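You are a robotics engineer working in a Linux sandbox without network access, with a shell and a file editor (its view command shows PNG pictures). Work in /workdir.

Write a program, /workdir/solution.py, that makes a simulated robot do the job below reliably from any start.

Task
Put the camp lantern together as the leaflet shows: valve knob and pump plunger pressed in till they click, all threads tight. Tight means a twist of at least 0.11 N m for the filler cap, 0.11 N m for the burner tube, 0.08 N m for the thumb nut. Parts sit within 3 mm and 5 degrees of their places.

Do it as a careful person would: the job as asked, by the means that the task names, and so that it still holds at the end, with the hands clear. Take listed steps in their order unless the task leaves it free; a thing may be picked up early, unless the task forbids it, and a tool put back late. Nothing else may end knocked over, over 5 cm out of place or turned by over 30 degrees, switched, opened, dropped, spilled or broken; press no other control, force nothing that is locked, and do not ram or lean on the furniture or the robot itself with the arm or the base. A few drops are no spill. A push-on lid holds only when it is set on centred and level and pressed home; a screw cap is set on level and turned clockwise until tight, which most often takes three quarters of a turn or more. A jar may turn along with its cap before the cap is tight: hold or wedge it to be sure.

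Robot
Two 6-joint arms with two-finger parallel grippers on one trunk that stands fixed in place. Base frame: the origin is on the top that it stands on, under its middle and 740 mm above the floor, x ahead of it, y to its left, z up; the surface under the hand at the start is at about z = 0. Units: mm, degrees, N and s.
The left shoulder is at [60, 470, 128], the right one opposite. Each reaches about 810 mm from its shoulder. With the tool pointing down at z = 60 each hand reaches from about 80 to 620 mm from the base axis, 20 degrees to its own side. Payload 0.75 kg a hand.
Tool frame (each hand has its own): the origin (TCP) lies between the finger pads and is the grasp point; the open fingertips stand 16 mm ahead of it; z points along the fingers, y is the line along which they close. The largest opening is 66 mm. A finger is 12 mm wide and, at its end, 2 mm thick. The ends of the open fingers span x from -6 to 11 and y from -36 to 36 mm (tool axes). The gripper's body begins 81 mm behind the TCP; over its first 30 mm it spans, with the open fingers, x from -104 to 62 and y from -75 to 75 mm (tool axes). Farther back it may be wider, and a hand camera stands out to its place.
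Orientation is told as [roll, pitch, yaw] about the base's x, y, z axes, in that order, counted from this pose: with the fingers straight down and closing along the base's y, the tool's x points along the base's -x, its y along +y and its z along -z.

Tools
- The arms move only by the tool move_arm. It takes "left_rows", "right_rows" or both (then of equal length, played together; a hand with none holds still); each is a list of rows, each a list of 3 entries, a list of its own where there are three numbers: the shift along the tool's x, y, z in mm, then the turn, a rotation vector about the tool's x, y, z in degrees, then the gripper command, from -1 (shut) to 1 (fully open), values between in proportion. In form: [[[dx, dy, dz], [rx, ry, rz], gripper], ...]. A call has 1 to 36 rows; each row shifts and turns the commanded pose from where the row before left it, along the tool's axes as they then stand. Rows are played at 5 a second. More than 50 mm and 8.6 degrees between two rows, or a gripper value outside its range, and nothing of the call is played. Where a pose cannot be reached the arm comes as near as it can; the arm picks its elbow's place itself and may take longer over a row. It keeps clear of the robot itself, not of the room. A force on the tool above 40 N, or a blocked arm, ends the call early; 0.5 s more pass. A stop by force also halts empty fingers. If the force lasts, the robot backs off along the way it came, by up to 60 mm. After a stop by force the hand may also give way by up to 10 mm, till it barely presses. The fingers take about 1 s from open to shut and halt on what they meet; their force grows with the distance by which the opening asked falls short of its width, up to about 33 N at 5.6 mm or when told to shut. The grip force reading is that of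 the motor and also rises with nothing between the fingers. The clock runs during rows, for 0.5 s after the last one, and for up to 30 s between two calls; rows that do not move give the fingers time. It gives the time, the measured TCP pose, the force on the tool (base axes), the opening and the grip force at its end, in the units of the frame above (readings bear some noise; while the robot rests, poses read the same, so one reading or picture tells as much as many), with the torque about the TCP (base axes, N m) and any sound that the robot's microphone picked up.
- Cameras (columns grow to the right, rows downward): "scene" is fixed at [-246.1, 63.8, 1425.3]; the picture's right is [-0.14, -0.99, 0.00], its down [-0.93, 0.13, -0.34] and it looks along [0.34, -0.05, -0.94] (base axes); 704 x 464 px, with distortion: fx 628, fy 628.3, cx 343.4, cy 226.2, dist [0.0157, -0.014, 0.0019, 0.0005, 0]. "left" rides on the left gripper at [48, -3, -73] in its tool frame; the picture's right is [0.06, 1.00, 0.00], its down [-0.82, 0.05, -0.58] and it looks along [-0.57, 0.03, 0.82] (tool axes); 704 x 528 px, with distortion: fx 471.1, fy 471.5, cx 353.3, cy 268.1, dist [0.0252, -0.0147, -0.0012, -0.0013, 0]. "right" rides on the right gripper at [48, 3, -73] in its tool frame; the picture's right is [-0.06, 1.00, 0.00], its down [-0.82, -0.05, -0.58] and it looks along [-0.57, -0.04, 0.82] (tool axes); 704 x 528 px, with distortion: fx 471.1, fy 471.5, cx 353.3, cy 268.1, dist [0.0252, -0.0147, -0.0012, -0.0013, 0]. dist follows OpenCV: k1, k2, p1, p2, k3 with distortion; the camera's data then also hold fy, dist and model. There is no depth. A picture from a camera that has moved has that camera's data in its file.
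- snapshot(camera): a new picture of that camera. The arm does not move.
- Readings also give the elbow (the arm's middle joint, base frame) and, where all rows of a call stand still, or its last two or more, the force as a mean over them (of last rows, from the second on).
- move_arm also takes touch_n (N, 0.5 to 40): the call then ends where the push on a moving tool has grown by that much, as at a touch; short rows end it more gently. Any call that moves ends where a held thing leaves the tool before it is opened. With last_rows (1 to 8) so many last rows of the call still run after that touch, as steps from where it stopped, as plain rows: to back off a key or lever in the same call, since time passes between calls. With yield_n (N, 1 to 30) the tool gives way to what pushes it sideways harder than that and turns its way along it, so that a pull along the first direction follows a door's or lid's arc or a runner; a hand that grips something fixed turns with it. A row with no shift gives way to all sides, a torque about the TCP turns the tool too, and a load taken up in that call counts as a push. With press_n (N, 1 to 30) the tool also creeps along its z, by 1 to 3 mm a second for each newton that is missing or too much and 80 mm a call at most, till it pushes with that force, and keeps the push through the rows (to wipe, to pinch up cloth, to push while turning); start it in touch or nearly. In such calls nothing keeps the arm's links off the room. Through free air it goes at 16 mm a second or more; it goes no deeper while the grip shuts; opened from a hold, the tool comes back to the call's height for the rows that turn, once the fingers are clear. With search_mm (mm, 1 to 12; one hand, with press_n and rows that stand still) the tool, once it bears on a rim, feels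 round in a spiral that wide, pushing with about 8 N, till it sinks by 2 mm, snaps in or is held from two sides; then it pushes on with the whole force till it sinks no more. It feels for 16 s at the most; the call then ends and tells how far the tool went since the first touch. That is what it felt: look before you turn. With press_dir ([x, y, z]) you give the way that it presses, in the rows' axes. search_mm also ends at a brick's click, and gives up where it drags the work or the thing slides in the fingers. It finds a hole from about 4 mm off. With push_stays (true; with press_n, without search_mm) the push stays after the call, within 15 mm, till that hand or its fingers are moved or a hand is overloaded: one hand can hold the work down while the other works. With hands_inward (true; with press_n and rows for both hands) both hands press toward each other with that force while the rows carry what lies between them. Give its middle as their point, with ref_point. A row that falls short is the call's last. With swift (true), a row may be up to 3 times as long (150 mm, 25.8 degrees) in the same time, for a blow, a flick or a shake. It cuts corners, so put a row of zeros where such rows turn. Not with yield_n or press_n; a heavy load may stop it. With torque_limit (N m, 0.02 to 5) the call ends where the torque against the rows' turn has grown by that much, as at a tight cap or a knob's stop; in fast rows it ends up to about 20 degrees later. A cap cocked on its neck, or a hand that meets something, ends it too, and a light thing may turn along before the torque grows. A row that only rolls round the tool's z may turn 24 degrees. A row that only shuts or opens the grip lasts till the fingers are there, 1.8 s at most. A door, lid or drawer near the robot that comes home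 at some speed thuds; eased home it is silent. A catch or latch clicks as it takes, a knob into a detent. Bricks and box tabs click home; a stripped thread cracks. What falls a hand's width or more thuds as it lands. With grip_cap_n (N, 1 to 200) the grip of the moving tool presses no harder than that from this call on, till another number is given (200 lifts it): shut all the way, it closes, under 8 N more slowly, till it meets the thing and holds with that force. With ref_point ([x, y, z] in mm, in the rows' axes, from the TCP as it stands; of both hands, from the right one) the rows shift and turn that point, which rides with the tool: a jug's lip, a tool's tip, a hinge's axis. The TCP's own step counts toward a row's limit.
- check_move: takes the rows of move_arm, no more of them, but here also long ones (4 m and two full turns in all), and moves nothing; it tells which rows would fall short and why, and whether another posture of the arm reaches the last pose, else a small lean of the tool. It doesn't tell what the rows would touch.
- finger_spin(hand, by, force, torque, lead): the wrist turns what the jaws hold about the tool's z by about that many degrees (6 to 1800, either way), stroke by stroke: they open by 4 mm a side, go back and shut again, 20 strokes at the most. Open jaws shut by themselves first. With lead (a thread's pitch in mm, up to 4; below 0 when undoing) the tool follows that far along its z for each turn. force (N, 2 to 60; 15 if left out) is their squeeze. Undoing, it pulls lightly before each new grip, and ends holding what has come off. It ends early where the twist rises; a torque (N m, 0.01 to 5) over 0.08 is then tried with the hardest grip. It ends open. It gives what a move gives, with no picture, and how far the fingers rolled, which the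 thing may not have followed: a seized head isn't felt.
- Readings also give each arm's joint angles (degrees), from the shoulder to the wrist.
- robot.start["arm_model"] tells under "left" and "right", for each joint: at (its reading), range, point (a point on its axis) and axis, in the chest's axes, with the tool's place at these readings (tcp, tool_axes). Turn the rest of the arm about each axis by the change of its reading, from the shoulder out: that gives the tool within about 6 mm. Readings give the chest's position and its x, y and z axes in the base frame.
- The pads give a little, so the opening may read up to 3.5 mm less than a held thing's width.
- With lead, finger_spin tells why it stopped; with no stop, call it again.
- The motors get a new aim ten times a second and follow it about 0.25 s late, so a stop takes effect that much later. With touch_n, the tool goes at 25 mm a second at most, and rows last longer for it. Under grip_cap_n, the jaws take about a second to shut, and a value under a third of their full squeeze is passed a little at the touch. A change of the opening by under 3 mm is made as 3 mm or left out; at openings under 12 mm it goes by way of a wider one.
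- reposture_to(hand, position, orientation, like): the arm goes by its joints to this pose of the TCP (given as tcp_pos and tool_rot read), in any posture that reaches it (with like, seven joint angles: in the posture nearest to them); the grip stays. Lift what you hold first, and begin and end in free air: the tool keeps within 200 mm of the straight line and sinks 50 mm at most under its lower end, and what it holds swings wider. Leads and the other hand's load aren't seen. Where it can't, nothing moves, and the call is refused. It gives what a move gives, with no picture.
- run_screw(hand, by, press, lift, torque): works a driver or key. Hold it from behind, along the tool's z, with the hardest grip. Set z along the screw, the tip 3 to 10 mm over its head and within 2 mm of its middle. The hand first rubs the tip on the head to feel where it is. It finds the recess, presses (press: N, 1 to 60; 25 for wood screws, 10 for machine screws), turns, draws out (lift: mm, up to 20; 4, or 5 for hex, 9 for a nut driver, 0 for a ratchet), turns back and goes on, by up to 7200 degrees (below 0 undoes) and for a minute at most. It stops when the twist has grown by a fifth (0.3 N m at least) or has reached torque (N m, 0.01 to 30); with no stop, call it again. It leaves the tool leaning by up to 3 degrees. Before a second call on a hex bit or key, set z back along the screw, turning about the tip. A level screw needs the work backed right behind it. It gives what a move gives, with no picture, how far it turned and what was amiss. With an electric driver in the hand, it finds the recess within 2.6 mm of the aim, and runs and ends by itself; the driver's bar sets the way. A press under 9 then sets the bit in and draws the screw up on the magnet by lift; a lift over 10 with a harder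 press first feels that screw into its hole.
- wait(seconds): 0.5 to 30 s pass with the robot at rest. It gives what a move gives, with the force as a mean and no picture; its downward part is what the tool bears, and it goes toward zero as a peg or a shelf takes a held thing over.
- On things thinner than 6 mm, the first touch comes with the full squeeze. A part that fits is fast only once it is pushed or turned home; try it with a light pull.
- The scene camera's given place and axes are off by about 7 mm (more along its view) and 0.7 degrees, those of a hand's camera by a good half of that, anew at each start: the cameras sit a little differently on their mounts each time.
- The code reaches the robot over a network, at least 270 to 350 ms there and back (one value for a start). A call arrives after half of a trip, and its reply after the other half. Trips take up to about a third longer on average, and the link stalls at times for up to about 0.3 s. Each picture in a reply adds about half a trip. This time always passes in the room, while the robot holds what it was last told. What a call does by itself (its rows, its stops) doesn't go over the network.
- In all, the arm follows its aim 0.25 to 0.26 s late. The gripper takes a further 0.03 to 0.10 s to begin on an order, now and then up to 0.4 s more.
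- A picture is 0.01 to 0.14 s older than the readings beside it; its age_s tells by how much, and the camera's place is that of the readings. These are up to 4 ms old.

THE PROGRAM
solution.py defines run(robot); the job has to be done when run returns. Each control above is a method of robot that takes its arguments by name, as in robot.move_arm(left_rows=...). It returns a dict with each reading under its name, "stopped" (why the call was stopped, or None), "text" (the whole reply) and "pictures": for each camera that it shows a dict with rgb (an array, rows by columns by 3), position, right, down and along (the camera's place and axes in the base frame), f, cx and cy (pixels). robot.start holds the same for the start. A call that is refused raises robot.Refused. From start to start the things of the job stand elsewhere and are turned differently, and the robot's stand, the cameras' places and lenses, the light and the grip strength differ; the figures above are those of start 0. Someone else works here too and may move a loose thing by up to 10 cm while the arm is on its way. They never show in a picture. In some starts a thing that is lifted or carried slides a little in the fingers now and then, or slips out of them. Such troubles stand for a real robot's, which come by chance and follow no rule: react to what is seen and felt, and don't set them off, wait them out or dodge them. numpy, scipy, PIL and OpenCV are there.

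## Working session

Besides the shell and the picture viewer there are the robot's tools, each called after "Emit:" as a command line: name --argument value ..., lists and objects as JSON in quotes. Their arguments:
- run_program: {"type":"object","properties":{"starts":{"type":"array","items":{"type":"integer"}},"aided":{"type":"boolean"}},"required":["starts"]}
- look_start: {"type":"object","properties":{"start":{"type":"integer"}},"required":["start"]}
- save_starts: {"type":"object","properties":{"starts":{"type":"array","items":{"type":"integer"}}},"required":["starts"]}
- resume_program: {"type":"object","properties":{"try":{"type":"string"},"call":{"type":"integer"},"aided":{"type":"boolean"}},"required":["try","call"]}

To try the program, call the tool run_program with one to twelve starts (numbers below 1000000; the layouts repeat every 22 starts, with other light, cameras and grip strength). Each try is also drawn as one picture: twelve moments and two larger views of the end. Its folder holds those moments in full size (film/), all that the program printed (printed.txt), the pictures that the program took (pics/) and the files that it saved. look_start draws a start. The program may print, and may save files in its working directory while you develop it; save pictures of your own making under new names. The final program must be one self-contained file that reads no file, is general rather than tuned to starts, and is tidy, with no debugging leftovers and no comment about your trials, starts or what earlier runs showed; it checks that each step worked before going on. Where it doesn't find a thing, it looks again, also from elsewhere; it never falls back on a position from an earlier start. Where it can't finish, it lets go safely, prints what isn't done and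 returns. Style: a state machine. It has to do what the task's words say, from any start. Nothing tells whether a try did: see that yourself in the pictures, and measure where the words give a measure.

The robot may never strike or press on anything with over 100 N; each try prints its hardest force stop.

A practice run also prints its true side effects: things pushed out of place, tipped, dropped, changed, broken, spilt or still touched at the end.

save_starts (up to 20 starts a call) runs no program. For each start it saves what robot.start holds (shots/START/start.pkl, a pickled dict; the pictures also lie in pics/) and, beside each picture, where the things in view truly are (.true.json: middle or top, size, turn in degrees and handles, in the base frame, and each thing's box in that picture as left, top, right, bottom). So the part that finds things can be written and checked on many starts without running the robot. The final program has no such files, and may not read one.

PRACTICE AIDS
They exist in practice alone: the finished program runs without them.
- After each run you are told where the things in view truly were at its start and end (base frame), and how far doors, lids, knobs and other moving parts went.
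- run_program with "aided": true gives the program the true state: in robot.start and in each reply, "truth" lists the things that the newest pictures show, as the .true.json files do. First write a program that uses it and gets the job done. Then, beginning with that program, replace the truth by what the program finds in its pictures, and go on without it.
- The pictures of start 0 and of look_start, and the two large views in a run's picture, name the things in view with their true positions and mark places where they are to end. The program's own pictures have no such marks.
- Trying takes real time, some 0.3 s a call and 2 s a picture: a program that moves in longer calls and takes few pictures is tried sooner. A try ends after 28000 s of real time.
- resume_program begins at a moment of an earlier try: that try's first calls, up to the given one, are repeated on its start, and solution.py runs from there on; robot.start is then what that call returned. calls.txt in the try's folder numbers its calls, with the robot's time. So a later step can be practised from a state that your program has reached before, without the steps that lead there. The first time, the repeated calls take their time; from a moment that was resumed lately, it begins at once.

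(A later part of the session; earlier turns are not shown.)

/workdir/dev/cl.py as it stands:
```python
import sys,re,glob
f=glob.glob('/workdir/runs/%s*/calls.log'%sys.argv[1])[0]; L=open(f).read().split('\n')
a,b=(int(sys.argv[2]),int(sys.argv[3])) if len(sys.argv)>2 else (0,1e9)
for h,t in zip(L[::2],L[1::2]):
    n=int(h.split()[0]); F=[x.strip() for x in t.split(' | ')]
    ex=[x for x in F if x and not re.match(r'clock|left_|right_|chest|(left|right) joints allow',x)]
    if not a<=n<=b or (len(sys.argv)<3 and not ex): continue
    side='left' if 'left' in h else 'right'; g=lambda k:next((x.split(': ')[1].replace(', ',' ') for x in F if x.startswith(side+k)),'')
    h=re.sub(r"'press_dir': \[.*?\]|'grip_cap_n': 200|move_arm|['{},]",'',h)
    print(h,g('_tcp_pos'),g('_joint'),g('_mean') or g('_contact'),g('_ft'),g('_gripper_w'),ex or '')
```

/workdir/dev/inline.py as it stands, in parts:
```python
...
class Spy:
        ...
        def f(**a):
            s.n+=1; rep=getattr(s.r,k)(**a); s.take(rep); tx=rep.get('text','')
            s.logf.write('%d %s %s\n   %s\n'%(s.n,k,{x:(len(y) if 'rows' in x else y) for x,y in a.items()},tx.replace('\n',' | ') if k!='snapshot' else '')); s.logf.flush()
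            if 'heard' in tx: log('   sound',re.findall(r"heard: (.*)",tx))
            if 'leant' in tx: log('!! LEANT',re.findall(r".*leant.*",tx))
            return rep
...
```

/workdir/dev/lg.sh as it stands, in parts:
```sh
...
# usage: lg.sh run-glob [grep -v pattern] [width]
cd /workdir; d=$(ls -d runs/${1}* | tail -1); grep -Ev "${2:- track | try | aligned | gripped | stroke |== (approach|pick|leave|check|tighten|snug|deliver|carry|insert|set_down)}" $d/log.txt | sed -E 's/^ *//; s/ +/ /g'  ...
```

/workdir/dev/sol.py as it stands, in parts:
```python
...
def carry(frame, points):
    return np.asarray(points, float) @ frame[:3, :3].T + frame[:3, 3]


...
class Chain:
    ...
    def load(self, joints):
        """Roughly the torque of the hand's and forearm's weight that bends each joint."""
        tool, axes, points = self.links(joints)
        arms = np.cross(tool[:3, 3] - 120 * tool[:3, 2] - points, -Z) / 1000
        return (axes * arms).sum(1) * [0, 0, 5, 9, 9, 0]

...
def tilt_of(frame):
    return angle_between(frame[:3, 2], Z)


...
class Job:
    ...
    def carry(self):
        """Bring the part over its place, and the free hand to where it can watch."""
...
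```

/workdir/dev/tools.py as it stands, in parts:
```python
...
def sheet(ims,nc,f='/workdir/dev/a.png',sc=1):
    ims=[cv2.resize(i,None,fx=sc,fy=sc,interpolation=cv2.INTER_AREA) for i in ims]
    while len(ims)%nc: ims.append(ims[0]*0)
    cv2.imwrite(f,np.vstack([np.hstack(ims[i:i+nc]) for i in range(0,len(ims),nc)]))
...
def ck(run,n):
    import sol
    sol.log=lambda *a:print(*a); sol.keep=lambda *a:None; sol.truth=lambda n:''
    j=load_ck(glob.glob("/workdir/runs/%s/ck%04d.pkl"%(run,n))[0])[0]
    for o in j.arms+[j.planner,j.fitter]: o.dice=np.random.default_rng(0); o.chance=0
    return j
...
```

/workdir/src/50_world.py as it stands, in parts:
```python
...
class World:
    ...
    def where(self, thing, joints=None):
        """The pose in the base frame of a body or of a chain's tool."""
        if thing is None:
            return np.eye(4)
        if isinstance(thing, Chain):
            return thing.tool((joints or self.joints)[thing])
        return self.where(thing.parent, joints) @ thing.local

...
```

```bash
cd /workdir; for s in 024_start45 024_start46 024_start53 024_start61 023_start51 022_start8; do echo $s; grep -E " (regrip|inserted|checked) " runs/$s/log.txt | sed -E 's/^ *([0-9]+) +[0-9]+s (...)[a-z]* \[[^]]*\] .*t[0-9]+ \[([-0-9]+).0, ([-0-9]+).0\] z\[0.0, 140.0\] y([-0-9]+).*/\2:\3,\4,\5/' | tr '\n' ' ' | cut -c1-600; echo; done;  python3 dev/cl.py 024_start56 363 366 | cut -c1-120; grep -A1 -E "^39[0-2] " runs/024_start56/calls.log | grep -o "heard.*"
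```

```text
024_start45
ins:234,-97,6 che:234,-97,6 ins:234,-97,6 che:234,-97,6 ins:234,-97,7 reg:235,-93,6 reg:234,-91,5 reg:234,-91,5 che:233,-89,3 

024_start46
ins:306,-82,-73 che:306,-82,-73 ins:306,-82,-73 che:306,-82,-73 ins:306,-82,-73 reg:306,-80,-75 reg:305,-82,-73 che:304,-82,-73 ins:304,-82,-73 che:304,-82,-73 ins:305,-81,-73 che:305,-81,-73  471   826s inserted [-0.8 -1.3 3.9 2.5] [305.0, -80.0] z[130.0, 260.0] y-147.0 t0 [305.0, -81.0] z[0.0, 141.0] y-73.0 t0 reg:304,-81,-74 reg:304,-81,-74 reg:304,-81,-74 reg:304,-81,-74 che:303,-79,-75 ins:303,-79,-75 che:303,-79,-75 ins:303,-79,-75 che:303,-79,-75 

024_start53
ins:350,-123,179 che:350,-123,179 ins:350,-123,179 che:350,-122,179 ins:350,-122,179 reg:347,-125,178 reg:342,-128,-178 reg:340,-133,-180 che:340,-133,-180 ins:340,-132,-180 che:340,-132,-180 ins:340,-133,-180 che:340,-133,-180  583  1002s inserted [-1.1 0.4 4.7 2.2] [341.0, -132.0] z[130.0, 260.0] y-107.0 t0 [341.0, -132.0] z[0.0, 141.0] y-180.0 t0 reg:340,-132,-180 reg:340,-132,-180 reg:340,-132,-180 reg:340,-132,-180  637  1104s regrip [-0.9 1.0 1.9 1.4] [337.0, -131.0] z[128.0, 259.0] y-117.0 t2 [339.0, -127.0] z[-1.0, 146.0] y174.0 t2 che:343,-130,171 ins:344,-130,171 che:344,-130,171 ins

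024_start61
ins:304,-87,-97 che:304,-87,-97 ins:304,-87,-97 che:304,-87,-97 ins:304,-87,-97 ins:304,-86,-102 reg:303,-86,-101 reg:303,-86,-101 che:302,-84,-103 ins:302,-84,-103 che:302,-84,-103 ins:302,-84,-103 che:302,-84,-103 ins:302,-84,-103 reg:302,-84,-103 reg:302,-84,-103 reg:302,-84,-103 reg:303,-84,-103 reg:306,-80,-107  596   983s regrip [-0.6 0.4 0.5 0.9] [302.0, -79.0] z[127.0, 257.0] y-150.0 t1 [303.0, -78.0] z[0.0, 143.0] y-111.0 t1 che:304,-77,-111 ins:304,-77,-111 che:304,-77,-111 ins:304,-77,-111 che:304,-77,-111 che:304,-77,-111 ins:304,-77,-111 che:304,-77,-111 

023_start51
ins:322,-96,-67 che:323,-96,-67 ins:323,-96,-67 che:323,-96,-67 ins:323,-96,-67 reg:323,-96,-67 reg:324,-96,-67 che:324,-96,-68 ins:324,-96,-68 che:324,-96,-68 ins:324,-96,-68 che:324,-96,-68 ins:324,-96,-68 reg:324,-96,-68 reg:324,-96,-68 reg:324,-96,-68 reg:324,-96,-68 che:324,-96,-68 ins:324,-96,-68 che:324,-96,-68 ins:324,-96,-68 che:324,-96,-68 che:324,-96,-68 ins:324,-96,-68 che:324,-96,-68 ins:324,-96,-68 reg:324,-96,-68 reg:324,-96,-68 reg:324,-96,-68 reg:324,-96,-68 reg:324,-96,-68 reg:324,-96,-68 reg:324,-96,-68 che:325,-93,-72 

022_start8
ins:332,-115,102 che:333,-115,101 ins:333,-115,101 che:333,-115,102 ins:333,-115,102 reg:332,-119,99 reg:328,-120,98 che:328,-120,97 ins:328,-120,97 che:328,-121,97 ins:328,-120,97 che:328,-120,97 ins:328,-120,97 reg:328,-121,97 reg:328,-121,97 reg:328,-121,97 reg:328,-121,97 che:327,-122,96 ins:328,-122,96 che:328,-122,96 ins:328,-122,96 che:328,-122,96 che:328,-122,96 ins:328,-122,96 che:328,-122,96 ins:328,-122,96 reg:328,-122,96 reg:328,-122,96 reg:328,-122,96 reg:328,-122,96 reg:328,-122,96 reg:328,-122,96 reg:328,-122,96 reg:328,-122,96 che:328,-123,95 

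363  right_rows: 1  [387.0 -153.1 99.1] [42.8 24.5 0.0 80.6 2.9 78.6 149.9] [4.5 1.4 -2.3] [0.21 -0.31 -0.01] 29.1 ['sto
364  right_rows: 3  [385.7 -153.1 99.6] [42.9 24.5 0.0 80.6 3.0 78.9 149.9] [3.42 1.92 -4.36] [0.11 -0.26 0.04] 38.1 ['s
365  right_rows: 14  [384.5 -150.0 102.4] [43.2 24.2 0.0 80.4 3.3 78.8 -149.1] [1.9 3.5 -4.7] [0.2 -0.28 -0.04] 38.6 ['s
366 snapshot camera: right      
```

```bash
cd /workdir/dev; python3 -c "
import cv2,numpy as np,glob
from tools import sheet
fs=[f for n in (351,352,376,377,393,394) for f in glob.glob('../runs/024_start56/o%04d*.jpg'%n)]; print(fs)
sheet([cv2.imread(f) for f in fs],3,sc=0.75)"
```

```text
['../runs/024_start56/o0351r.jpg', '../runs/024_start56/o0352l.jpg', '../runs/024_start56/o0376r.jpg', '../runs/024_start56/o0377l.jpg', '../runs/024_start56/o0393r.jpg', '../runs/024_start56/o0394l.jpg']
```

View /workdir/dev/a.png

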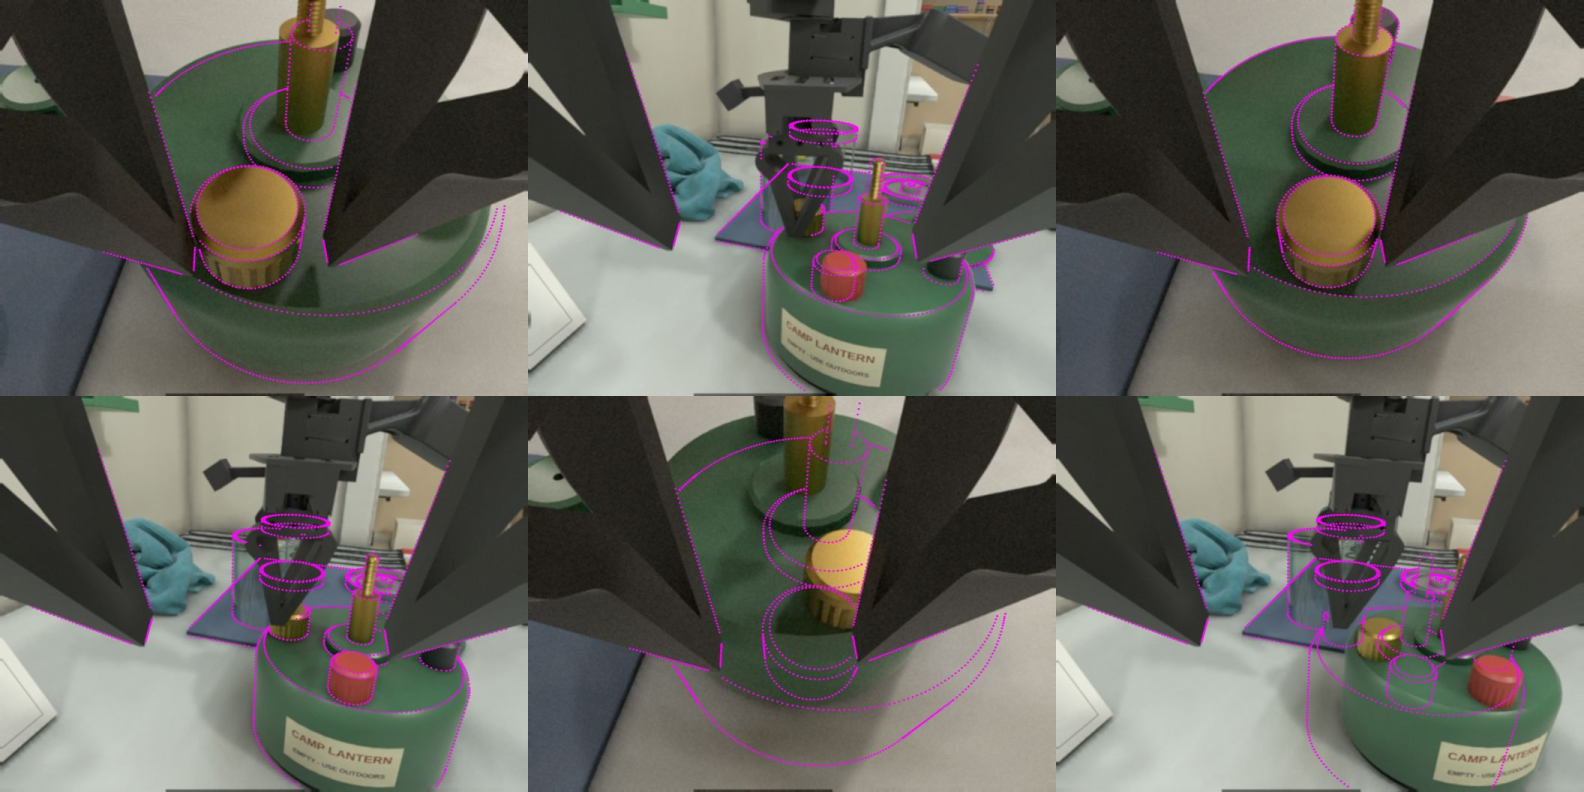

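```bash
cd /workdir; awk '$1>=925 && $1<=1012' runs/024_start61/log.txt | grep -Ev " sink |== (tighten|snug|plan|deliver|recover)" | sed -E 's/^ *//; s/ +/ /g; s/\.0([],])/\1/g' | cut -c1-135 | head -60; awk '$1>=790 && $1<=812' runs/024_start56/log.txt | grep -Ev " sink " | sed -E 's/^ *//; s/ +/ /g' | cut -c1-135 | head -20
```

```text
932 1538s lowered [0.3 0.3 16.2 1]
933 1539s nudged [0.2 0.3 16.2 1]
934 1540s nudged [0.2 0.3 16.3 1.1]
936 1540s pivot (11 11 8 20 28 41 26 22 20 21 13) 0
936 1540s track thumb nut 1 (0.38 0.66) (1.23 4.07)
936 1540s track thumb nut 4 (0.37 0.66) (1.19 4.07)
936 1540s entered [0.8 0.3 15.9 1.4] [307, -76] z[256, 282] y9.0 t2
940 1547s track thumb nut 1 (0.37 0.66) (1.20 4.11)
940 1547s track thumb nut 4 (0.35 0.66) (1.18 4.11)
950 1561s track thumb nut 1 (0.42 0.67) (1.22 4.09)
950 1561s track thumb nut 4 (0.44 0.67) (1.17 4.09)
950 1561s aligned [0.6 -0.1] [0.0 -1.1 19.0 1.2] [306, -78] z[259, 285] y8.0 t2
958 1575s lowered [0.2 0.8 16.1 1.6]
959 1576s nudged [0.3 0.9 16.2 1.6]
960 1577s nudged [0.6 1.5 16.0 1.7]
961 1586s searched [1.1 12.6 1.0 1.8]
963 1586s pivot (10 -4 7 12 13 17 23 11 5 16 17) 1
963 1586s track thumb nut 1 (0.19 0.65) (1.21 4.02)
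963 1586s track thumb nut 4 (0.40 0.65) (1.00 4.01)
963 1586s entered [5.6 12.0 -1.1 8.6] [307, -60] z[239, 277] y14.0 t50
967 1594s track thumb nut 1 (0.18 0.66) (1.48 4.19)
967 1594s track thumb nut 4 (0.29 0.66) (1.56 4.22)
967 1594s !! TROUBLE it is not in the fingers as it should be
969 1599s track thumb nut 1 (0.37) (0.68)
969 1599s track thumb nut 4 (0.23) (0.65)
971 1603s track thumb nut 1 (0.34) (0.68)
971 1603s track thumb nut 4 (0.34) (0.68)
971 1603s == carry thumb nut 2022s
972 1607s post 58 -15 1.00 [57.4 12.0 46.7 8.6 100.1 -22.5]
973 1611s == insert thumb nut 2027s
975 1611s track thumb nut 1 (0.17 0.69) (1.39 3.09)
975 1611s track thumb nut 4 (0.00 0.69) (1.09 3.11)
975 1611s !! TROUBLE it is not in the fingers as it should be
977 1617s track thumb nut 1 (0.32) (0.76)
977 1617s track thumb nut 4 (0.36) (0.84)
978 1619s == unload thumb nut 2039s
978 1619s == set_down thumb nut 2039s
980 1625s track thumb nut 1 (0.35) (0.85)
980 1625s track thumb nut 4 (0.33) (0.85)
989 1637s set down [0.1 -0.0 -1.3 -0.3 0.3 0.3]
994 1644s track thumb nut 1 (0.52) (1.00)
994 1644s track thumb nut 4 (0.53) (1.00)
994 1644s leg thumb nut right 4.83 [-0.0 0.0 19.0 0.0 180.0 0] rest False
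994 1644s == approach thumb nut 2058s
997 1652s track thumb nut 1 (0.30) (1.00)
997 1652s track thumb nut 4 (0.37) (1.00)
997 1652s == pick thumb nut 2063s
999 1655s track thumb nut 1 (0.36) (1.00)
999 1655s track thumb nut 4 (0.37) (1.00)
1002 1660s gripped 23.00 [0.8 -0.3 -0.0 0.1 0.4 -0.1]
1004 1662s track thumb nut 1 (0.35) (0.61)
1004 1662s track thumb nut 4 (0.29) (0.64)
1004 1662s == carry thumb nut 2071s
1005 1668s post 68 -45 0.76 [39.0 24.1 37.7 31.8 104.5 -62]
1006 1672s == insert thumb nut 2079s
1008 1672s track thumb nut 1 (0.23 0.62) (1.00 3.37)
1008 1672s track thumb nut 4 (0.07 0.63) (1.44 3.38)
1008 1672s !! TROUBLE it is not in the fingers as it should be
1010 1678s track thumb nut 1 (0.38) (0.59)
1010 1678s track thumb nut 4 (0.33) (0.62)
793 1400s track lantern globe 1 (0.69 0.68) (0.80 4.26)
793 1400s aligned [0.1 -0.1] [-0.5 -1.4 152.4 0.1] [295.0, -138.0] z[266.0, 368.0] y-71.0 t1
803 1415s track lantern globe 1 (0.29 0.59) (0.95 5.75)
803 1415s track lantern globe 4 (0.28 0.59) (0.95 5.74)
803 1415s !! TROUBLE it is not in the fingers as it should be
803 1415s == recover lantern globe 1658s
805 1420s track lantern globe 1 (0.37) (0.23)
805 1420s track lantern globe 4 (0.14) (0.22)
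806 1425s == plan lantern globe 1666s
806 1425s == deliver lantern globe 1666s
808 1428s track lantern globe 1 (0.35) (0.22)
808 1428s track lantern globe 4 (0.36) (0.21)
808 1428s == carry lantern globe 1670s
809 1431s post 58 0 1.29 [68.6 -2.7 79.9 3.8 78.5 -0.7]
810 1434s == insert lantern globe 1674s
812 1434s track lantern globe 1 (0.62 0.68) (0.83 4.26)
```

```bash
cd /workdir/dev; cat > t22.py <<'E'
import cv2,numpy as np,glob,sys
from tools import sheet
# usage: t22.py run zoom n[:cx,cy]...
run,z=sys.argv[1],float(sys.argv[2]); ims=[]
for a in sys.argv[3:]:
    n,*c=a.split(':'); f=glob.glob('../runs/%s/o%04d*.jpg'%(run,int(n)))[0]; im=cv2.imread(f)
    cx,cy=map(int,c[0].split(',')) if c else (352,264)
    M=np.array([[z,0,200-z*cx],[0,z,180-z*cy]]); im=cv2.warpAffine(im,M,(400,360),flags=cv2.INTER_CUBIC if z>1 else cv2.INTER_AREA); cv2.putText(im,f[-9:-4],(3,14),0,.5,(0,255,255),1); ims.append(im)
sheet(ims,min(4,len(ims)))
E
python3 t22.py 024_start61 1.6 935:370,330 936:352,250 949:370,330 950:352,250 997 999:370,300 1004:370,330 1008:352,250; cd ..; sed -n '/"thumb nut"/,+3p' src/20_shapes.py; awk '$1>=890 && $1<=932' runs/024_start61/log.txt | grep -Ev "== |track" | sed -E 's/^ *//; s/ +/ /g; s/\.0([],])/\1/g' | cut -c1-135
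```

```text
    "thumb nut": Shape(
        12, 25,
        Lathe([(0, 0), (12, 0), (12, 15), (10.8, 20), (7.5, 23.6), (3.5, 25), (0, 25)], "BBBBBB",
              soft=(3, 4, 5))),
896 1485s aligned [0.3 0.2] [-0.2 -0.7 19.8 0.4] [306, -78] z[259, 286] y9.0 t3
898 1491s sink [-1.5 -0.8 9.9] -2
899 1492s sink [-1.1 -0.2 9.8] -1
900 1493s sink [-0.4 0.7 9.4] 0
901 1495s sink [1.0 -0.2 6] 0
902 1496s sink [1.3 0.4 5.7] 1
903 1497s sink [1.2 0.4 5.7] 2
904 1498s sink [1.1 0.4 5.6] 3
904 1498s lowered [1.1 0.4 15.6 0.6]
905 1500s nudged [0.9 0.1 15.5 0.7]
906 1501s nudged [0.2 -0.3 15.5 1.1]
908 1501s pivot (12 16 21 31 36 45 39 32 24 22 21) 0
908 1501s entered [0.4 -0.7 16.1 1] [307, -78] z[255, 282] y10.0 t3
922 1522s aligned [0.1 -0.3] [-0.5 -1.3 19.9 0.5] [306, -78] z[259, 286] y9.0 t3
924 1528s sink [-0.4 -0.2 12.1] -2
925 1529s sink [0.4 0.6 12.4] -1
926 1531s sink [0.8 1.0 11.4] 0
927 1532s sink [0.5 0.7 7.7] 0
928 1533s sink [0.6 0.8 7.7] 1
929 1534s sink [0.4 0.3 6.4] 0
930 1536s sink [0.4 0.4 6.4] 1
931 1537s sink [0.3 0.3 6.2] 2
932 1538s sink [0.3 0.3 6.2] 3
932 1538s lowered [0.3 0.3 16.2 1]
```

View /workdir/dev/a.png

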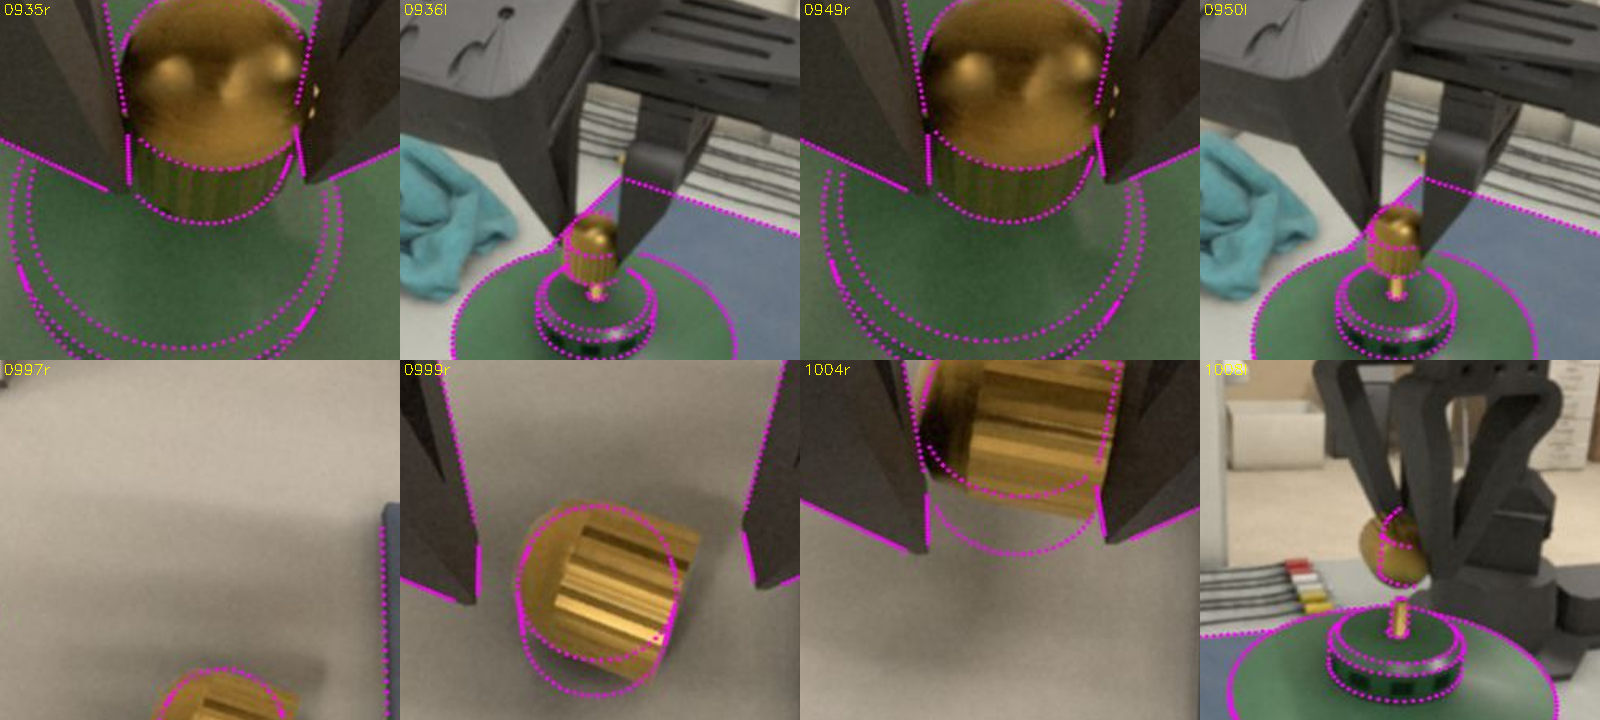

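```bash
cd /workdir; for s in 024_start61 023_start51 024_start53; do grep -E " checked " runs/$s/log.txt | tail -6 | sed -E 's/^ *//; s/ +/ /g; s/\.0([],])/\1/g' | cut -c1-135; echo; done; cd dev; cat > t23.py <<'E'
from tools import *
import os
n=max(int(f[-8:-4]) for f in glob.glob('../runs/024_start61/ck08*.pkl')); j=ck('024_start61',n); w=j.world; print(n)
print('tank',w.where(j.tank)[:3,2:].T)
for nm,h in(('burner tube',130),('lantern hood',20),('lantern globe',100),('mesh mantle',40)):
    print(nm,carry(w[nm].local,Z*h),tilt_of(w[nm].local))
E
python3 t23.py; grep -n -A8 '"burner tube": \|"lantern hood": ' ../src/20_shapes.py | cut -c1-150; sed -n 1,140p ../src/50_world.py | grep -v '^$'
```

```text
452 742s checked [0.2 0.1 0.9 0.3] [302, -84] z[112, 126] y-53.0 t0 [302, -84] z[0, 140] y-103.0 t0
625 1021s checked [0.1 0.2 -0.4 0.1] [304, -77] z[126, 256] y-153.0 t0 [304, -77] z[0, 140] y-111.0 t0
688 1139s checked [0.3 -0.3 0.1 0] [304, -77] z[146, 191] y-17.0 t0 [304, -77] z[0, 140] y-111.0 t0
745 1230s checked [0.6 0.9 0.4 0.3] [304, -76] z[116, 216] y67.0 t0 [304, -77] z[0, 140] y-111.0 t0
788 1304s checked [0.1 1.7 0.2 0.1] [304, -76] z[116, 210] y-17.0 t0 [304, -77] z[0, 140] y-111.0 t0
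834 1379s checked [-0.1 -0.6 0.3 0.1] [304, -78] z[216, 241] y-67.0 t0 [304, -77] z[0, 140] y-111.0 t0

420 756s checked [0.2 0.2 -0.4 0.2] [324, -96] z[126, 256] y-168.0 t0 [324, -96] z[0, 140] y-68.0 t0
451 811s checked [0.0 0.6 0.3 0.1] [324, -95] z[146, 191] y-80.0 t0 [324, -96] z[0, 140] y-68.0 t0
487 874s checked [1.1 2.3 0.2 0.3] [325, -94] z[116, 216] y47.0 t0 [324, -96] z[0, 140] y-68.0 t0
516 927s checked [-0.0 0.4 0.3 0.1] [324, -96] z[116, 210] y107.0 t0 [324, -96] z[0, 140] y-68.0 t0
542 974s checked [0.3 0.7 0.1 0.1] [324, -95] z[216, 241] y-70.0 t0 [324, -96] z[0, 140] y-68.0 t0
697 1254s checked [-0.0 -0.1 1.7 0.6] [325, -93] z[241, 266] y-29.0 t0 [325, -93] z[0, 140] y-72.0 t0

383 678s checked [0.6 -0.2 -0.2 0.3] [393, -132] z[70, 89] y-74.0 t0 [340, -133] z[0, 140] y-180.0 t0
459 803s checked [-0.0 0.9 0.2 0.4] [340, -132] z[70, 112] y-112.0 t0 [340, -132] z[0, 140] y-180.0 t0
510 884s checked [0.3 0.0 0.9 0.2] [341, -133] z[112, 126] y-50.0 t0 [340, -133] z[0, 140] y-180.0 t0
656 1131s checked [0.2 0.5 -0.1 0.1] [343, -130] z[126, 256] y-124.0 t0 [343, -130] z[0, 140] y171.0 t0
706 1214s checked [-0.3 0.5 0.4 0.1] [343, -130] z[146, 191] y-154.0 t0 [344, -130] z[0, 140] y171.0 t0
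838 1415s checked [0.8 0.5 0.5 0.3] [345, -130] z[116, 216] y-179.0 t0 [344, -129] z[0, 140] y170.0 t0

880
tank [[  0.    -0.     1.  ]
 [308.67 -82.78  -0.01]]
burner tube [ -0.2   -0.26 255.64] 0.11812503236674958
lantern hood [  0.55   0.17 236.25] 0.05922478879751236
lantern globe [ -0.68   0.37 216.27] 0.23750223896426254
mesh mantle [  0.07   0.41 186.12] 0.053754562915241534
200:    "burner tube": Shape(
201-        12, 130,
202-        Lathe([(0, 0), (12, 0), (12, 20), (7, 20), (7, 83.5), (5.3, 86), (3.2, 86), (3.2, 129),
203-               (2, 130), (0, 130)], "BBBBBBBBB", soft=(5, 6, 7, 8))),
204-    "mesh mantle": Shape(
205-        17, 45,
206-        Lathe([(7.5, 1), (7.5, 0), (14, 0), (17, 8), (17, 37), (14, 45), (7.5, 45), (7.5, 1)],
207-              "-SSSSS-", soft=(3, 4)), either_way=True),
208-    "lantern globe": Shape(
--
215:    "lantern hood": Shape(
216-        64, 25,
217-        Lathe([(3.8, 0), (64, 0), (64, 3), (26, 11), (26, 22), (23, 25), (3.8, 25), (3.8, 1)],
218-              "-GGGGG-", soft=(1,))),
219-    "thumb nut": Shape(
220-        12, 25,
221-        Lathe([(0, 0), (12, 0), (12, 15), (10.8, 20), (7.5, 23.6), (3.5, 25), (0, 25)], "BBBBBB",
222-              soft=(3, 4, 5))),
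223-    "plunger stand": Shape(
# ------------------------------------------------------------------ world model
class Body:
    """A thing whose pose is estimated: on the table, in a hand (a Chain) or on another Body."""
    def __init__(self, name, slot):
        self.name, self.shape, self.slot = name, SHAPES[name], slot
        self.parent = self.local = None
    @property
    def known(self):
        return self.local is not None
    @property
    def held(self):
        return isinstance(self.parent, Chain)
class World:
    """An iterated Kalman filter over the arms' errors and the poses of all things."""
    SLIP = np.array([0.25, 0.25, 0.25, 0.04, 0.04, 0.04])   # a camera's error in one view
    def __init__(self, chains):
        self.slots = {chain: slice(16 * i, 16 * i + 16) for i, chain in enumerate(chains)}
        first = 16 * len(chains)
        self.bodies = {name: Body(name, slice(first + 6 * i, first + 6 * i + 6))
                       for i, name in enumerate(SHAPES)}
        self.size = first + 6 * len(SHAPES)
        self.cov = np.diag(np.r_[np.tile(Chain.DOUBT, len(chains)), np.ones(6 * len(SHAPES))] ** 2)
        self.joints, self.openings = {}, {}
        self.pegs = np.zeros((0, 3))        # points on what stays behind when a part is lifted off it
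    def __getitem__(self, name):
        return self.bodies[name]
    def known(self):
        return [body for body in self.bodies.values() if body.known]
    def where(self, thing, joints=None):
        """The pose in the base frame of a body or of a chain's tool."""
        if thing is None:
            return np.eye(4)
        if isinstance(thing, Chain):
            return thing.tool((joints or self.joints)[thing])
        return self.where(thing.parent, joints) @ thing.local
    def riding_on(self, base):
        return [body for body in self.known() if body.parent is base]
    def middle(self, body):
        return carry(self.where(body), body.shape.middle)
    def slopes(self, thing, joints):
        """How a thing moves, in the base frame, with each unknown."""
        if isinstance(thing, Body):
            out = self.slopes(thing.parent, joints)
            out[:, thing.slot] = adjoint(self.where(thing, joints) @ pose(thing.shape.middle))
            return out
        out = np.zeros((6, self.size))
        if thing is not None:
            out[:, self.slots[thing]] = thing.tool_slopes(joints[thing])
        return out
    def put(self, body, frame, doubt, parent=None):
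        """Start a body anew at a pose in the base frame; doubt is told along the base's axes."""
        body.parent, body.local = parent, inverse(self.where(parent)) @ frame
        self.cov[body.slot, :] = self.cov[:, body.slot] = 0
        self.loosen(body, doubt)
    def loosen(self, body, doubt):
        back = adjoint(pose(rot=self.where(body)[:3, :3].T))
        self.cov[body.slot, body.slot] += back @ np.diag(np.square(doubt) + 1e-6) @ back.T
    def forget(self):
        """Keep the estimates but drop the certainty, so that the same views can be used anew."""
        own = np.diag(self.cov).copy()
        for slot in self.slots.values():
            own[slot] = Chain.DOUBT ** 2
        first = 16 * len(self.slots)
        own[first:] = np.where(own[first:] > 0.01, 25, own[first:])
        self.cov = np.diag(own)
    def drift(self, chain):
        self.cov[self.slots[chain], self.slots[chain]] += np.diag(Chain.DRIFT ** 2)
    def save(self):
        return ({chain: chain.errors for chain in self.slots},
                {body: (body.parent, body.local) for body in self.bodies.values()}, self.cov.copy())
    def restore(self, saved, change=None):
        errors, places, cov = saved
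        change = np.zeros(self.size) if change is None else change
        for chain, slot in self.slots.items():
            chain.errors = errors[chain] + change[slot]
        for body, (body.parent, body.local) in places.items():
            if body.known:
                middle = body.shape.middle
                body.local = body.local @ pose(middle) @ motion(change[body.slot]) @ pose(-middle)
        self.cov = cov.copy()
    def camera(self, view):
        return self.where(view.chain, view.joints) @ view.chain.mount @ motion(view.slip)
    def seen_at(self, view, body):
        return inverse(self.camera(view)) @ self.where(body, view.joints)
    def seen_slopes(self, view, body):
        """How a body, or with None the fingers, moves in a view's frame with each unknown."""
        out = np.zeros((6, self.size))
        if body is not None:
            apart = self.slopes(body, view.joints) - self.slopes(view.chain, view.joints)
            out = adjoint(inverse(self.camera(view))) @ apart
        first = self.slots[view.chain].start
        out[:, first:first + 6] -= np.eye(6)
        return out
    def screens(self, view, shape, seen_at, but=None):
        """The known things that may hide part of a shape in a view."""
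        target, found = carry(seen_at, shape.middle), []
        for body in self.known():
            if body is but or body.shape.clear or body.shape.flat:
                continue
            other = self.seen_at(view, body)
            middle = carry(other, body.shape.middle)
            sizes = [np.arcsin(min(1, s.bound / norm(at))) / RAD
                     for s, at in ((shape, target), (body.shape, middle))]
            if angle_between(target, middle) < sum(sizes):
                found.append((body.shape, other))
        for chain, opening in view.openings.items():
            other = inverse(self.camera(view)) @ self.where(chain, view.joints)
            if chain is not view.chain and norm(other[:3, 3] - target) < 200 + shape.bound:
                found.append((Hand(opening), other))
        return found
    def sketch(self, view, body):
        """The body as it should look in a view, or None where too little of it is in sight."""
        seen_at = self.seen_at(view, body)
        if not in_front(view, body.shape, seen_at):
            return None
```

```bash
cd /workdir; for s in 022_start8 022_start15 023_start51; do awk '/== carry thumb nut/{p=1} p' runs/$s/log.txt | grep -E " (aligned|lowered|nudged|inserted|searched|stroke|snug|checked) |track thumb nut 1" | grep -v "==" | sed -E 's/^ *[0-9]+ +[0-9]+s //; s/ +/ /g; s/\.0([],])/\1/g; s/track thumb nut 1/tr/' | cut -c1-125 | awk '/^tr/{printf "%s%s ",$2,")"; next} /^stroke/{printf "%s ",$2; next} {print}' | head -14; echo; done; grep -n "nut" dev/geo.json | head; python3 - <<'E'
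import json
g=json.load(open('/workdir/dev/geo.json')); print({k:v for k,v in g.items() if 'nut' in k})
E
```

```text
(0.59) (0.60) aligned [0.4 0.3 18.9 0.5]
lowered [-0.3 -0.9 11.6 1.5]
inserted [-0.0 -0.8 8.0 3.1] [328, -122] z[247, 272] y-114.0 t0 [328, -122] z[0, 140] y96.0 t0
157.53 (0.62) snug (-0.01 0.04 -0.00) ()
467.55 (0.70) 766.72 (0.71) 1066.21 (0.66) 1364.33 (0.63) 1663.33 (0.72) 1962.65 (0.69) snug (0.04 0.01 -0.03) ()
2273.40 (0.57) 2310.77 snug (0.43 0.30 0.30) ()
(0.61) checked [-0.5 -0.2 1.3 1] [328, -123] z[241, 266] y-125.0 t0 [328, -123] z[0, 140] y95.0 t0

(0.59) (0.58) aligned [0.2 -0.2 19.3 0.2]
lowered [0.5 -0.1 8.3 0.9]
inserted [0.5 -0.1 8.3 2.4] [307, -83] z[247, 272] y74.0 t0 [307, -83] z[0, 140] y154.0 t0
148.44 (0.62) snug (0.01 -0.01 -0.00) ()
458.24 (0.71) 757.21 (0.73) 1056.07 (0.73) 1355.05 (0.71) 1654.31 (0.71) snug (-0.04 0.06 0.07 0.00 0.03 0.05) ()
1964.66 (0.67) 2171.61 snug (0.33 0.37 0.15) ()
(0.69) checked [-0.4 -0.1 1.6 1.9] [307, -83] z[241, 266] y66.0 t0 [307, -83] z[0, 140] y154.0 t0

(0.73)) (0.72)) (0.73)) (0.72)) (0.73)) (0.71)) (0.73)) (0.71)) (0.74)) (0.69)) (0.52) (0.52) aligned [-0.5 0.3 18.6 0.2]
lowered [0.6 -0.6 6.8 0.3]
inserted [0.7 -0.5 6.6 0.7] [324, -96] z[247, 272] y-15.0 t0 [324, -96] z[0, 140] y-68.0 t0
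180.59 (0.79) 478.73 (0.79) snug (0.03 0.04 0.06 0.03 0.01 0.02) ()
788.62 (0.81) 1087.50 (0.77) 1386.80 (0.77) 1685.88 (0.73) 1985.11 (0.77) 2170.69 snug (0.36 0.09 0.26) ()
(0.75) checked [-0.0 -0.1 1.7 0.6] [325, -93] z[241, 266] y-29.0 t0 [325, -93] z[0, 140] y-72.0 t0

11:"thumb nut":[[[0,0],[12,0],[12,14],[10.5,19],[6.5,23.4],[0,25]]]}
{'thumb nut': [[[0, 0], [12, 0], [12, 14], [10.5, 19], [6.5, 23.4], [0, 25]]]}
```

```bash
cd /workdir; sed -n 140,260p src/50_world.py | grep -v '^$'; sed -n '/^class Sketch/,$p' src/40_view.py | grep -v '^$'
```

```text
            return None
        sketch = Sketch(view, body.shape, seen_at, self.screens(view, body.shape, seen_at, body))
        sketch.share = view.shows(sketch.pixels).sum() / len(Sketch(view, body.shape, seen_at).pixels)
        return sketch if view.shows(sketch.pixels).sum() >= 15 and sketch.share > 0.15 else None
    def score(self, views, body):
        """How well the views bear out a body's pose, and how much of it they show in all."""
        sketches = [sketch for sketch in (self.sketch(view, body) for view in views) if sketch]
        seen = sum(sketch.share for sketch in sketches)
        return sum(sketch.judge()[0][0] * sketch.share for sketch in sketches) / (seen + 1e-6), seen
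    def joint_score(self, views, bodies):
        scores, seen = np.transpose([self.score(views, body) for body in bodies])
        return scores @ seen / (seen.sum() + 1e-6), seen.sum()
    def pixel_doubt(self, view, body):
        middle = carry(self.seen_at(view, body), body.shape.middle)
        moves = pixel_slopes(view, np.tile(middle, (2, 1)), np.eye(2)) @ self.seen_slopes(view, body)
        return np.sqrt(np.linalg.eigvalsh(moves @ self.cov @ moves.T)[-1])
    def match_body(self, view, body, reach, search):
        sketch = self.sketch(view, body)
        if sketch is None:
            return None
        shift = 0
        if search:
            shift = sketch.best_shift(min(3 * self.pixel_doubt(view, body) + 3, 80))
        keep = view.shows(sketch.pixels + shift)
        return matched(view, body, sketch.points[keep], (sketch.pixels + shift)[keep],
                       sketch.normals[keep], reach)
    def match_fingers(self, view, reach):
        points, pixels, normals = view.finger_outline()
        keep = ((pixels > 4) & (pixels < view.size - 5)).all(1)
        return matched(view, None, points[keep], pixels[keep], normals[keep], reach)
    def find_fingers(self, views):
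        """Learn where a camera sits on its hand from the dark outline of the fingers."""
        view, chain = views[0], views[0].chain
        light = np.log(np.max([each.image.mean(2) for each in views], axis=0) + 20).ravel()
        for span, step, gap in ((14, 1.4, 7), (1.5, 0.3, 2.5)):
            points, _, normals = view.finger_outline()
            shifts = np.array(list(itertools.product(np.arange(-span, span + 0.01, step), repeat=3)))
            pixels = view.project(carry(inverse(chain.mount), points[::2]) - shifts[:, None])
            outside, inside = (light[view.index(pixels + sign * gap * normals[::2])] for sign in (1, -1))
            best = np.minimum(outside - inside, 0.6).sum(1).argmax()
            chain.errors = chain.errors + np.r_[shifts[best], np.zeros(13)]
        self.fit(views, [None], (5, 3, 2, 2), search=False)
        for view in views:
            view.mask_fingers()
    def fit(self, views, bodies, reaches=(6, 4, 2.5, 2), search=True):
        """Update all estimates from the edges of some bodies (None: the fingers) in some views."""
        saved = self.save()
        prior = np.diag(np.r_[np.zeros(self.size), np.tile(self.SLIP ** -2, len(views))])
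        prior[:self.size, :self.size] = np.linalg.inv(self.cov)
        change = np.r_[np.zeros(self.size), np.concatenate([view.slip for view in views])]
        information = prior
        for reach in reaches:
            matches = [self.match_body(view, body, reach, search) if body else
                       self.match_fingers(view, reach) for view in views for body in bodies]
            for softness in ((30, 8, 3, 1.5) if search else (2, 1)):
                information, pull = prior.copy(), prior @ change
                for match in filter(None, matches):
                    slopes = np.zeros((6, len(change)))
                    slopes[:, :self.size] = self.seen_slopes(match.view, match.body)
                    if match.body and match.body.parent is not match.view.chain:
                        first = self.size + 6 * views.index(match.view)
                        slopes[:, first:first + 6] = -np.eye(6)
                    seen_at = (self.seen_at(match.view, match.body) if match.body else
                               inverse(match.view.chain.mount))
                    weight, force = match.equations(seen_at, softness * max(0.6, reach / 4))
                    information += slopes.T @ weight @ slopes
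                    pull += slopes.T @ force
                change = change - np.linalg.solve(information, pull)
                self.restore(saved, change)
                for view, slip in zip(views, change[self.size:].reshape(-1, 6)):
                    view.slip = slip
            search = False
        cov = np.linalg.inv(information)[:self.size, :self.size]
        self.cov = (cov + cov.T) / 2
@dataclass
class Match:
    """Points of a body's edges and the picture's edges that they belong to."""
    view: View
    body: Body
    points: np.ndarray
    targets: np.ndarray
    normals: np.ndarray
    weights: np.ndarray
    def equations(self, seen_at, softness):
        points = carry(seen_at, self.points)
        misses = ((self.view.project(points) - self.targets) * self.normals).sum(1)
        weights = self.weights / (1 + (misses / softness) ** 2) ** 2
        weights *= 3 * min(1, 60 / len(points))     # neighbours err together
        slopes = pixel_slopes(self.view, points, self.normals)
        return slopes.T @ (slopes * weights[:, None]), slopes.T @ (weights * misses)
def matched(view, body, points, pixels, normals, reach):
    if len(points) < 10:
        return None
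    shifts, weights = view.find_edges(pixels, normals, reach)
    return Match(view, body, points, pixels + normals * shifts[:, None], normals, weights)
def pixel_slopes(view, points, normals):
    """How far pixels move along their normals with a small motion told in the camera's frame."""
    along = np.c_[normals, -(normals * points[:, :2]).sum(1) / points[:, 2]] * view.focal[0] / points[:, 2:]
    return np.c_[along, np.cross(points, along) * RAD]
def in_front(view, shape, seen_at, extra=0.0):
    middle = carry(seen_at, shape.middle)
    margin = (shape.bound + extra) * view.focal[0] / max(middle[2], 1)
    return middle[2] > 30 and (abs(view.project(middle) - view.size / 2) < view.size / 2 + margin).all()
class Sketch:
    """What a shape at some pose should look like in a view: edge points and coloured spots."""
    def __init__(self, view, shape, seen_at, screens=(), spacing=5.0):
        self.view, self.seen_at = view, seen_at
        eye = inverse(seen_at)[:3, 3]
        points, directions = shape.edges(eye, spacing * norm(eye - shape.middle) / view.focal[0])
        keep = self.unscreened(points, screens)
        self.points, directions = points[keep], directions[keep]
        self.pixels = self.project(self.points)
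        self.normals = unit(self.project(self.points + 0.1 * directions) - self.pixels)[:, ::-1] * [-1, 1]
        front = (unit(eye - shape.skin) * shape.normals).sum(1) > 0.3
        spots = np.flatnonzero(front & (shape.colours != "-"))
        spots = np.concatenate([[]] + [thinned(spots[shape.colours[spots] == letter], 25)
                                       for letter in sorted(set(shape.colours[spots]))]).astype(int)
        spots = spots[~shape.hides(eye, shape.skin[spots]) & self.unscreened(shape.skin[spots], screens)]
        self.spots, self.letters = shape.skin[spots], shape.colours[spots]
    def project(self, points):
        return self.view.project(carry(self.seen_at, points))
    def unscreened(self, points, screens):
        points = carry(self.seen_at, points)
        keep = points[:, 2] > 30
        for shape, seen_at in screens:
            back = inverse(seen_at)
            keep &= ~shape.hides(back[:3, 3], carry(back, points))
        return keep
    def judge(self, move=None, most=150, blur=1.0):
        """Agreement with the picture and the share in sight, for each of some moves.
        move maps points of the shape to their pixels under each move.
        """
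        view = self.view
        move = move or (lambda points: self.project(points)[None])
        some = thinned(np.arange(len(self.points)), most)
        at = view.index(move(self.points[some]))
        free = view.free.ravel()[at]
        count = free.sum(1, dtype=np.float32)
        x, y = self.normals[some].T
        wanted = np.c_[x * x - y * y, 2 * x * y].astype(np.float32).ravel() / 127
        score = (view.grain(blur).take(at, 0) * free[..., None]).reshape(len(at), -1) @ wanted / (count + 3)
        total, weight = 0.7 * 0.1, 0.1
        for letter in set(self.letters):
            at = view.index(move(self.spots[self.letters == letter]))
            free = view.free.ravel()[at]
            spots = free.sum(1, dtype=np.float32)
            total = total + (view.colours[letter][at] * free).sum(1) / 255 / (spots + 2)
            weight = weight + spots / (spots + 2)
        return score * np.minimum(total / weight / 0.7, 1), count / max(len(some), 1)
    def best_shift(self, reach):
        """The shift in the picture, up to reach pixels, at which the sketch agrees best."""
        best = np.zeros(2)
        for step, span in ((max(1.0, reach / 20), reach), (1.0, max(1.0, reach / 20))):
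            shifts = best + grid(span, step)
            score, share = self.judge(lambda points: self.project(points) + shifts[:, None])
            merit = score * ramp(share, 0, 0.8 * share[len(share) // 2] + 1e-6)
            best = shifts[(merit * (1 - 0.15 * (norm(shifts, axis=1) / reach) ** 2)).argmax()]
        return best
def thinned(items, most):
    return items[np.linspace(0, len(items) - 1, most).astype(int)] if len(items) > most else items
def grid(reach, step):
    line = np.arange(-int(reach / step), int(reach / step) + 1) * step
    return np.stack(np.meshgrid(line, line), -1).reshape(-1, 2)
```

```bash
cd /workdir; for s in 45 46 53 56 61; do awk '/== insert/{printf "\n%s %s:", "'$s'", $6} / lowered /{printf " L%s,%s,%s",$4,$5,$6} / nudged /{printf " n%s",$6} / searched /{printf " S"} / entered /{printf " E%s,%s,%s,%s",$4,$5,$6,$7}' runs/024_start$s/log.txt | tr -d '[]'; done | cut -c1-200
```

```text
45 plunger: L0.0,-0.1,49.6 E0.8,0.7,49.5,0.5
45 knob: L-0.2,-0.5,8.8 E-0.6,-1.3,9.4,0.5
45 cap: L-0.3,-0.2,7.0 E-0.0,0.0,6.9,0.0
45 collar:
46 plunger: L0.7,-1.9,45.2 E0.8,-1.8,45.0,1.4
46 knob: L-0.0,-0.4,11.9 n11.8 n12.0 E0.1,-0.1,12.0,0.9 L-0.0,-1.1,9.7 E0.3,-1.1,9.4,0.9
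46 cap: L-0.1,0.4,6.7 E-0.2,0.4,6.7,0.6
46 collar: L0.2,1.0,0.3 E0.5,0.7,0.2,1.1
46 pan: L0.4,-0.4,22.6 E0.3,-0.1,22.4,0.7
46 tube: L0.1,-0.4,9.4 E-0.3,-0.6,8.9,1.7
46 mantle: L0.3,1.4,60.8 E0.2,-0.2,60.5,4.5
46 globe: L0.2,-0.1,1.1 E0.5,-1.0,1.9,0.9
53 plunger: L-0.9,-0.2,47.6 E-0.4,0.1,47.5,0.7
53 knob: L-0.1,0.3,8.5 E-0.1,0.6,8.6,0.7
53 cap: L-0.4,-0.3,7.2 E-0.7,0.3,7.1,0.6
53 collar: L-0.3,-0.4,1.8 E-0.1,-0.3,1.8,1.3
53 pan: L-0.0,0.2,22.9 E-0.0,0.6,22.6,0.8
53 tube: L-0.5,0.2,8.6 E-0.5,0.3,8.4,1.5
53 mantle: L0.5,0.9,61.0 E0.2,0.9,61.0,1.3
53 globe: L-0.3,1.1,2.1 n2.2 n2.4 E-0.1,-1.4,2.6,1.5 L0.7,0.7,3.3 n3.2 n3.0 E0.5,0.1,3.5,0.8 L-0.4,0.4,1.5 E0.1,-0.4,2.7,1.0 L-0.1,1.0,1.9 E0.1,0.2,2.3,0.9
56 plunger: L-0.6,0.0,47.2 E-0.3,0.4,47.0,1.1
56 knob: L0.2,0.2,9.2 E0.7,-0.0,8.7,1.2
56 cap: L-0.1,-0.6,6.5 E0.1,-0.8,5.7,1.4
56 collar: L-0.4,-0.6,0.9 E0.1,-0.1,0.7,0.5
56 pan: L0.1,-0.2,23.0 E-0.0,-0.2,22.7,1.0
56 tube: L-0.7,0.5,9.4 E-0.3,0.4,9.1,1.0
56 mantle: L0.3,-0.3,59.4 E0.8,-0.6,59.1,1.9
56 globe:
56 globe: L-0.7,0.8,1.4 E2.4,1.8,0.7,1.7
61 plunger: L-1.7,0.0,46.7 E-1.9,-2.9,46.8,4.3
61 knob: L-0.8,-0.5,7.2 E0.1,-0.6,6.7,1.2
61 cap: L-0.2,0.5,7.6 E-0.5,0.7,7.4,1.4
61 cap: L0.1,-0.6,4.9 E-1.4,-1.1,4.6,2.3
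61 collar: L-0.4,0.9,2.5 E-0.5,1.2,2.5,1.4
61 pan: L-0.2,0.2,23.2 E-0.3,0.1,23.2,1.0
61 tube: L-0.9,0.8,7.7 E-0.8,0.7,8.2,1.0
61 mantle: L0.1,0.7,59.7 E-0.5,0.4,59.4,3.8
61 globe: L-0.2,1.2,0.8 E-0.4,-1.0,2.1,1.2
61 guard:
61 hood: L-0.2,1.1,35.4 E-0.0,1.3,35.4,1.7
61 nut: L1.1,0.4,15.6 n15.5 n15.5 E0.4,-0.7,16.1,1.0 L0.3,0.3,16.2 n16.2 n16.3 E0.8,0.3,15.9,1.4 L0.2,0.8,16.1 n16.2 n16.0 S E5.6,12.0,-1.1,8.6
61 nut:
61 nut:
61 nut:
61 nut:
```

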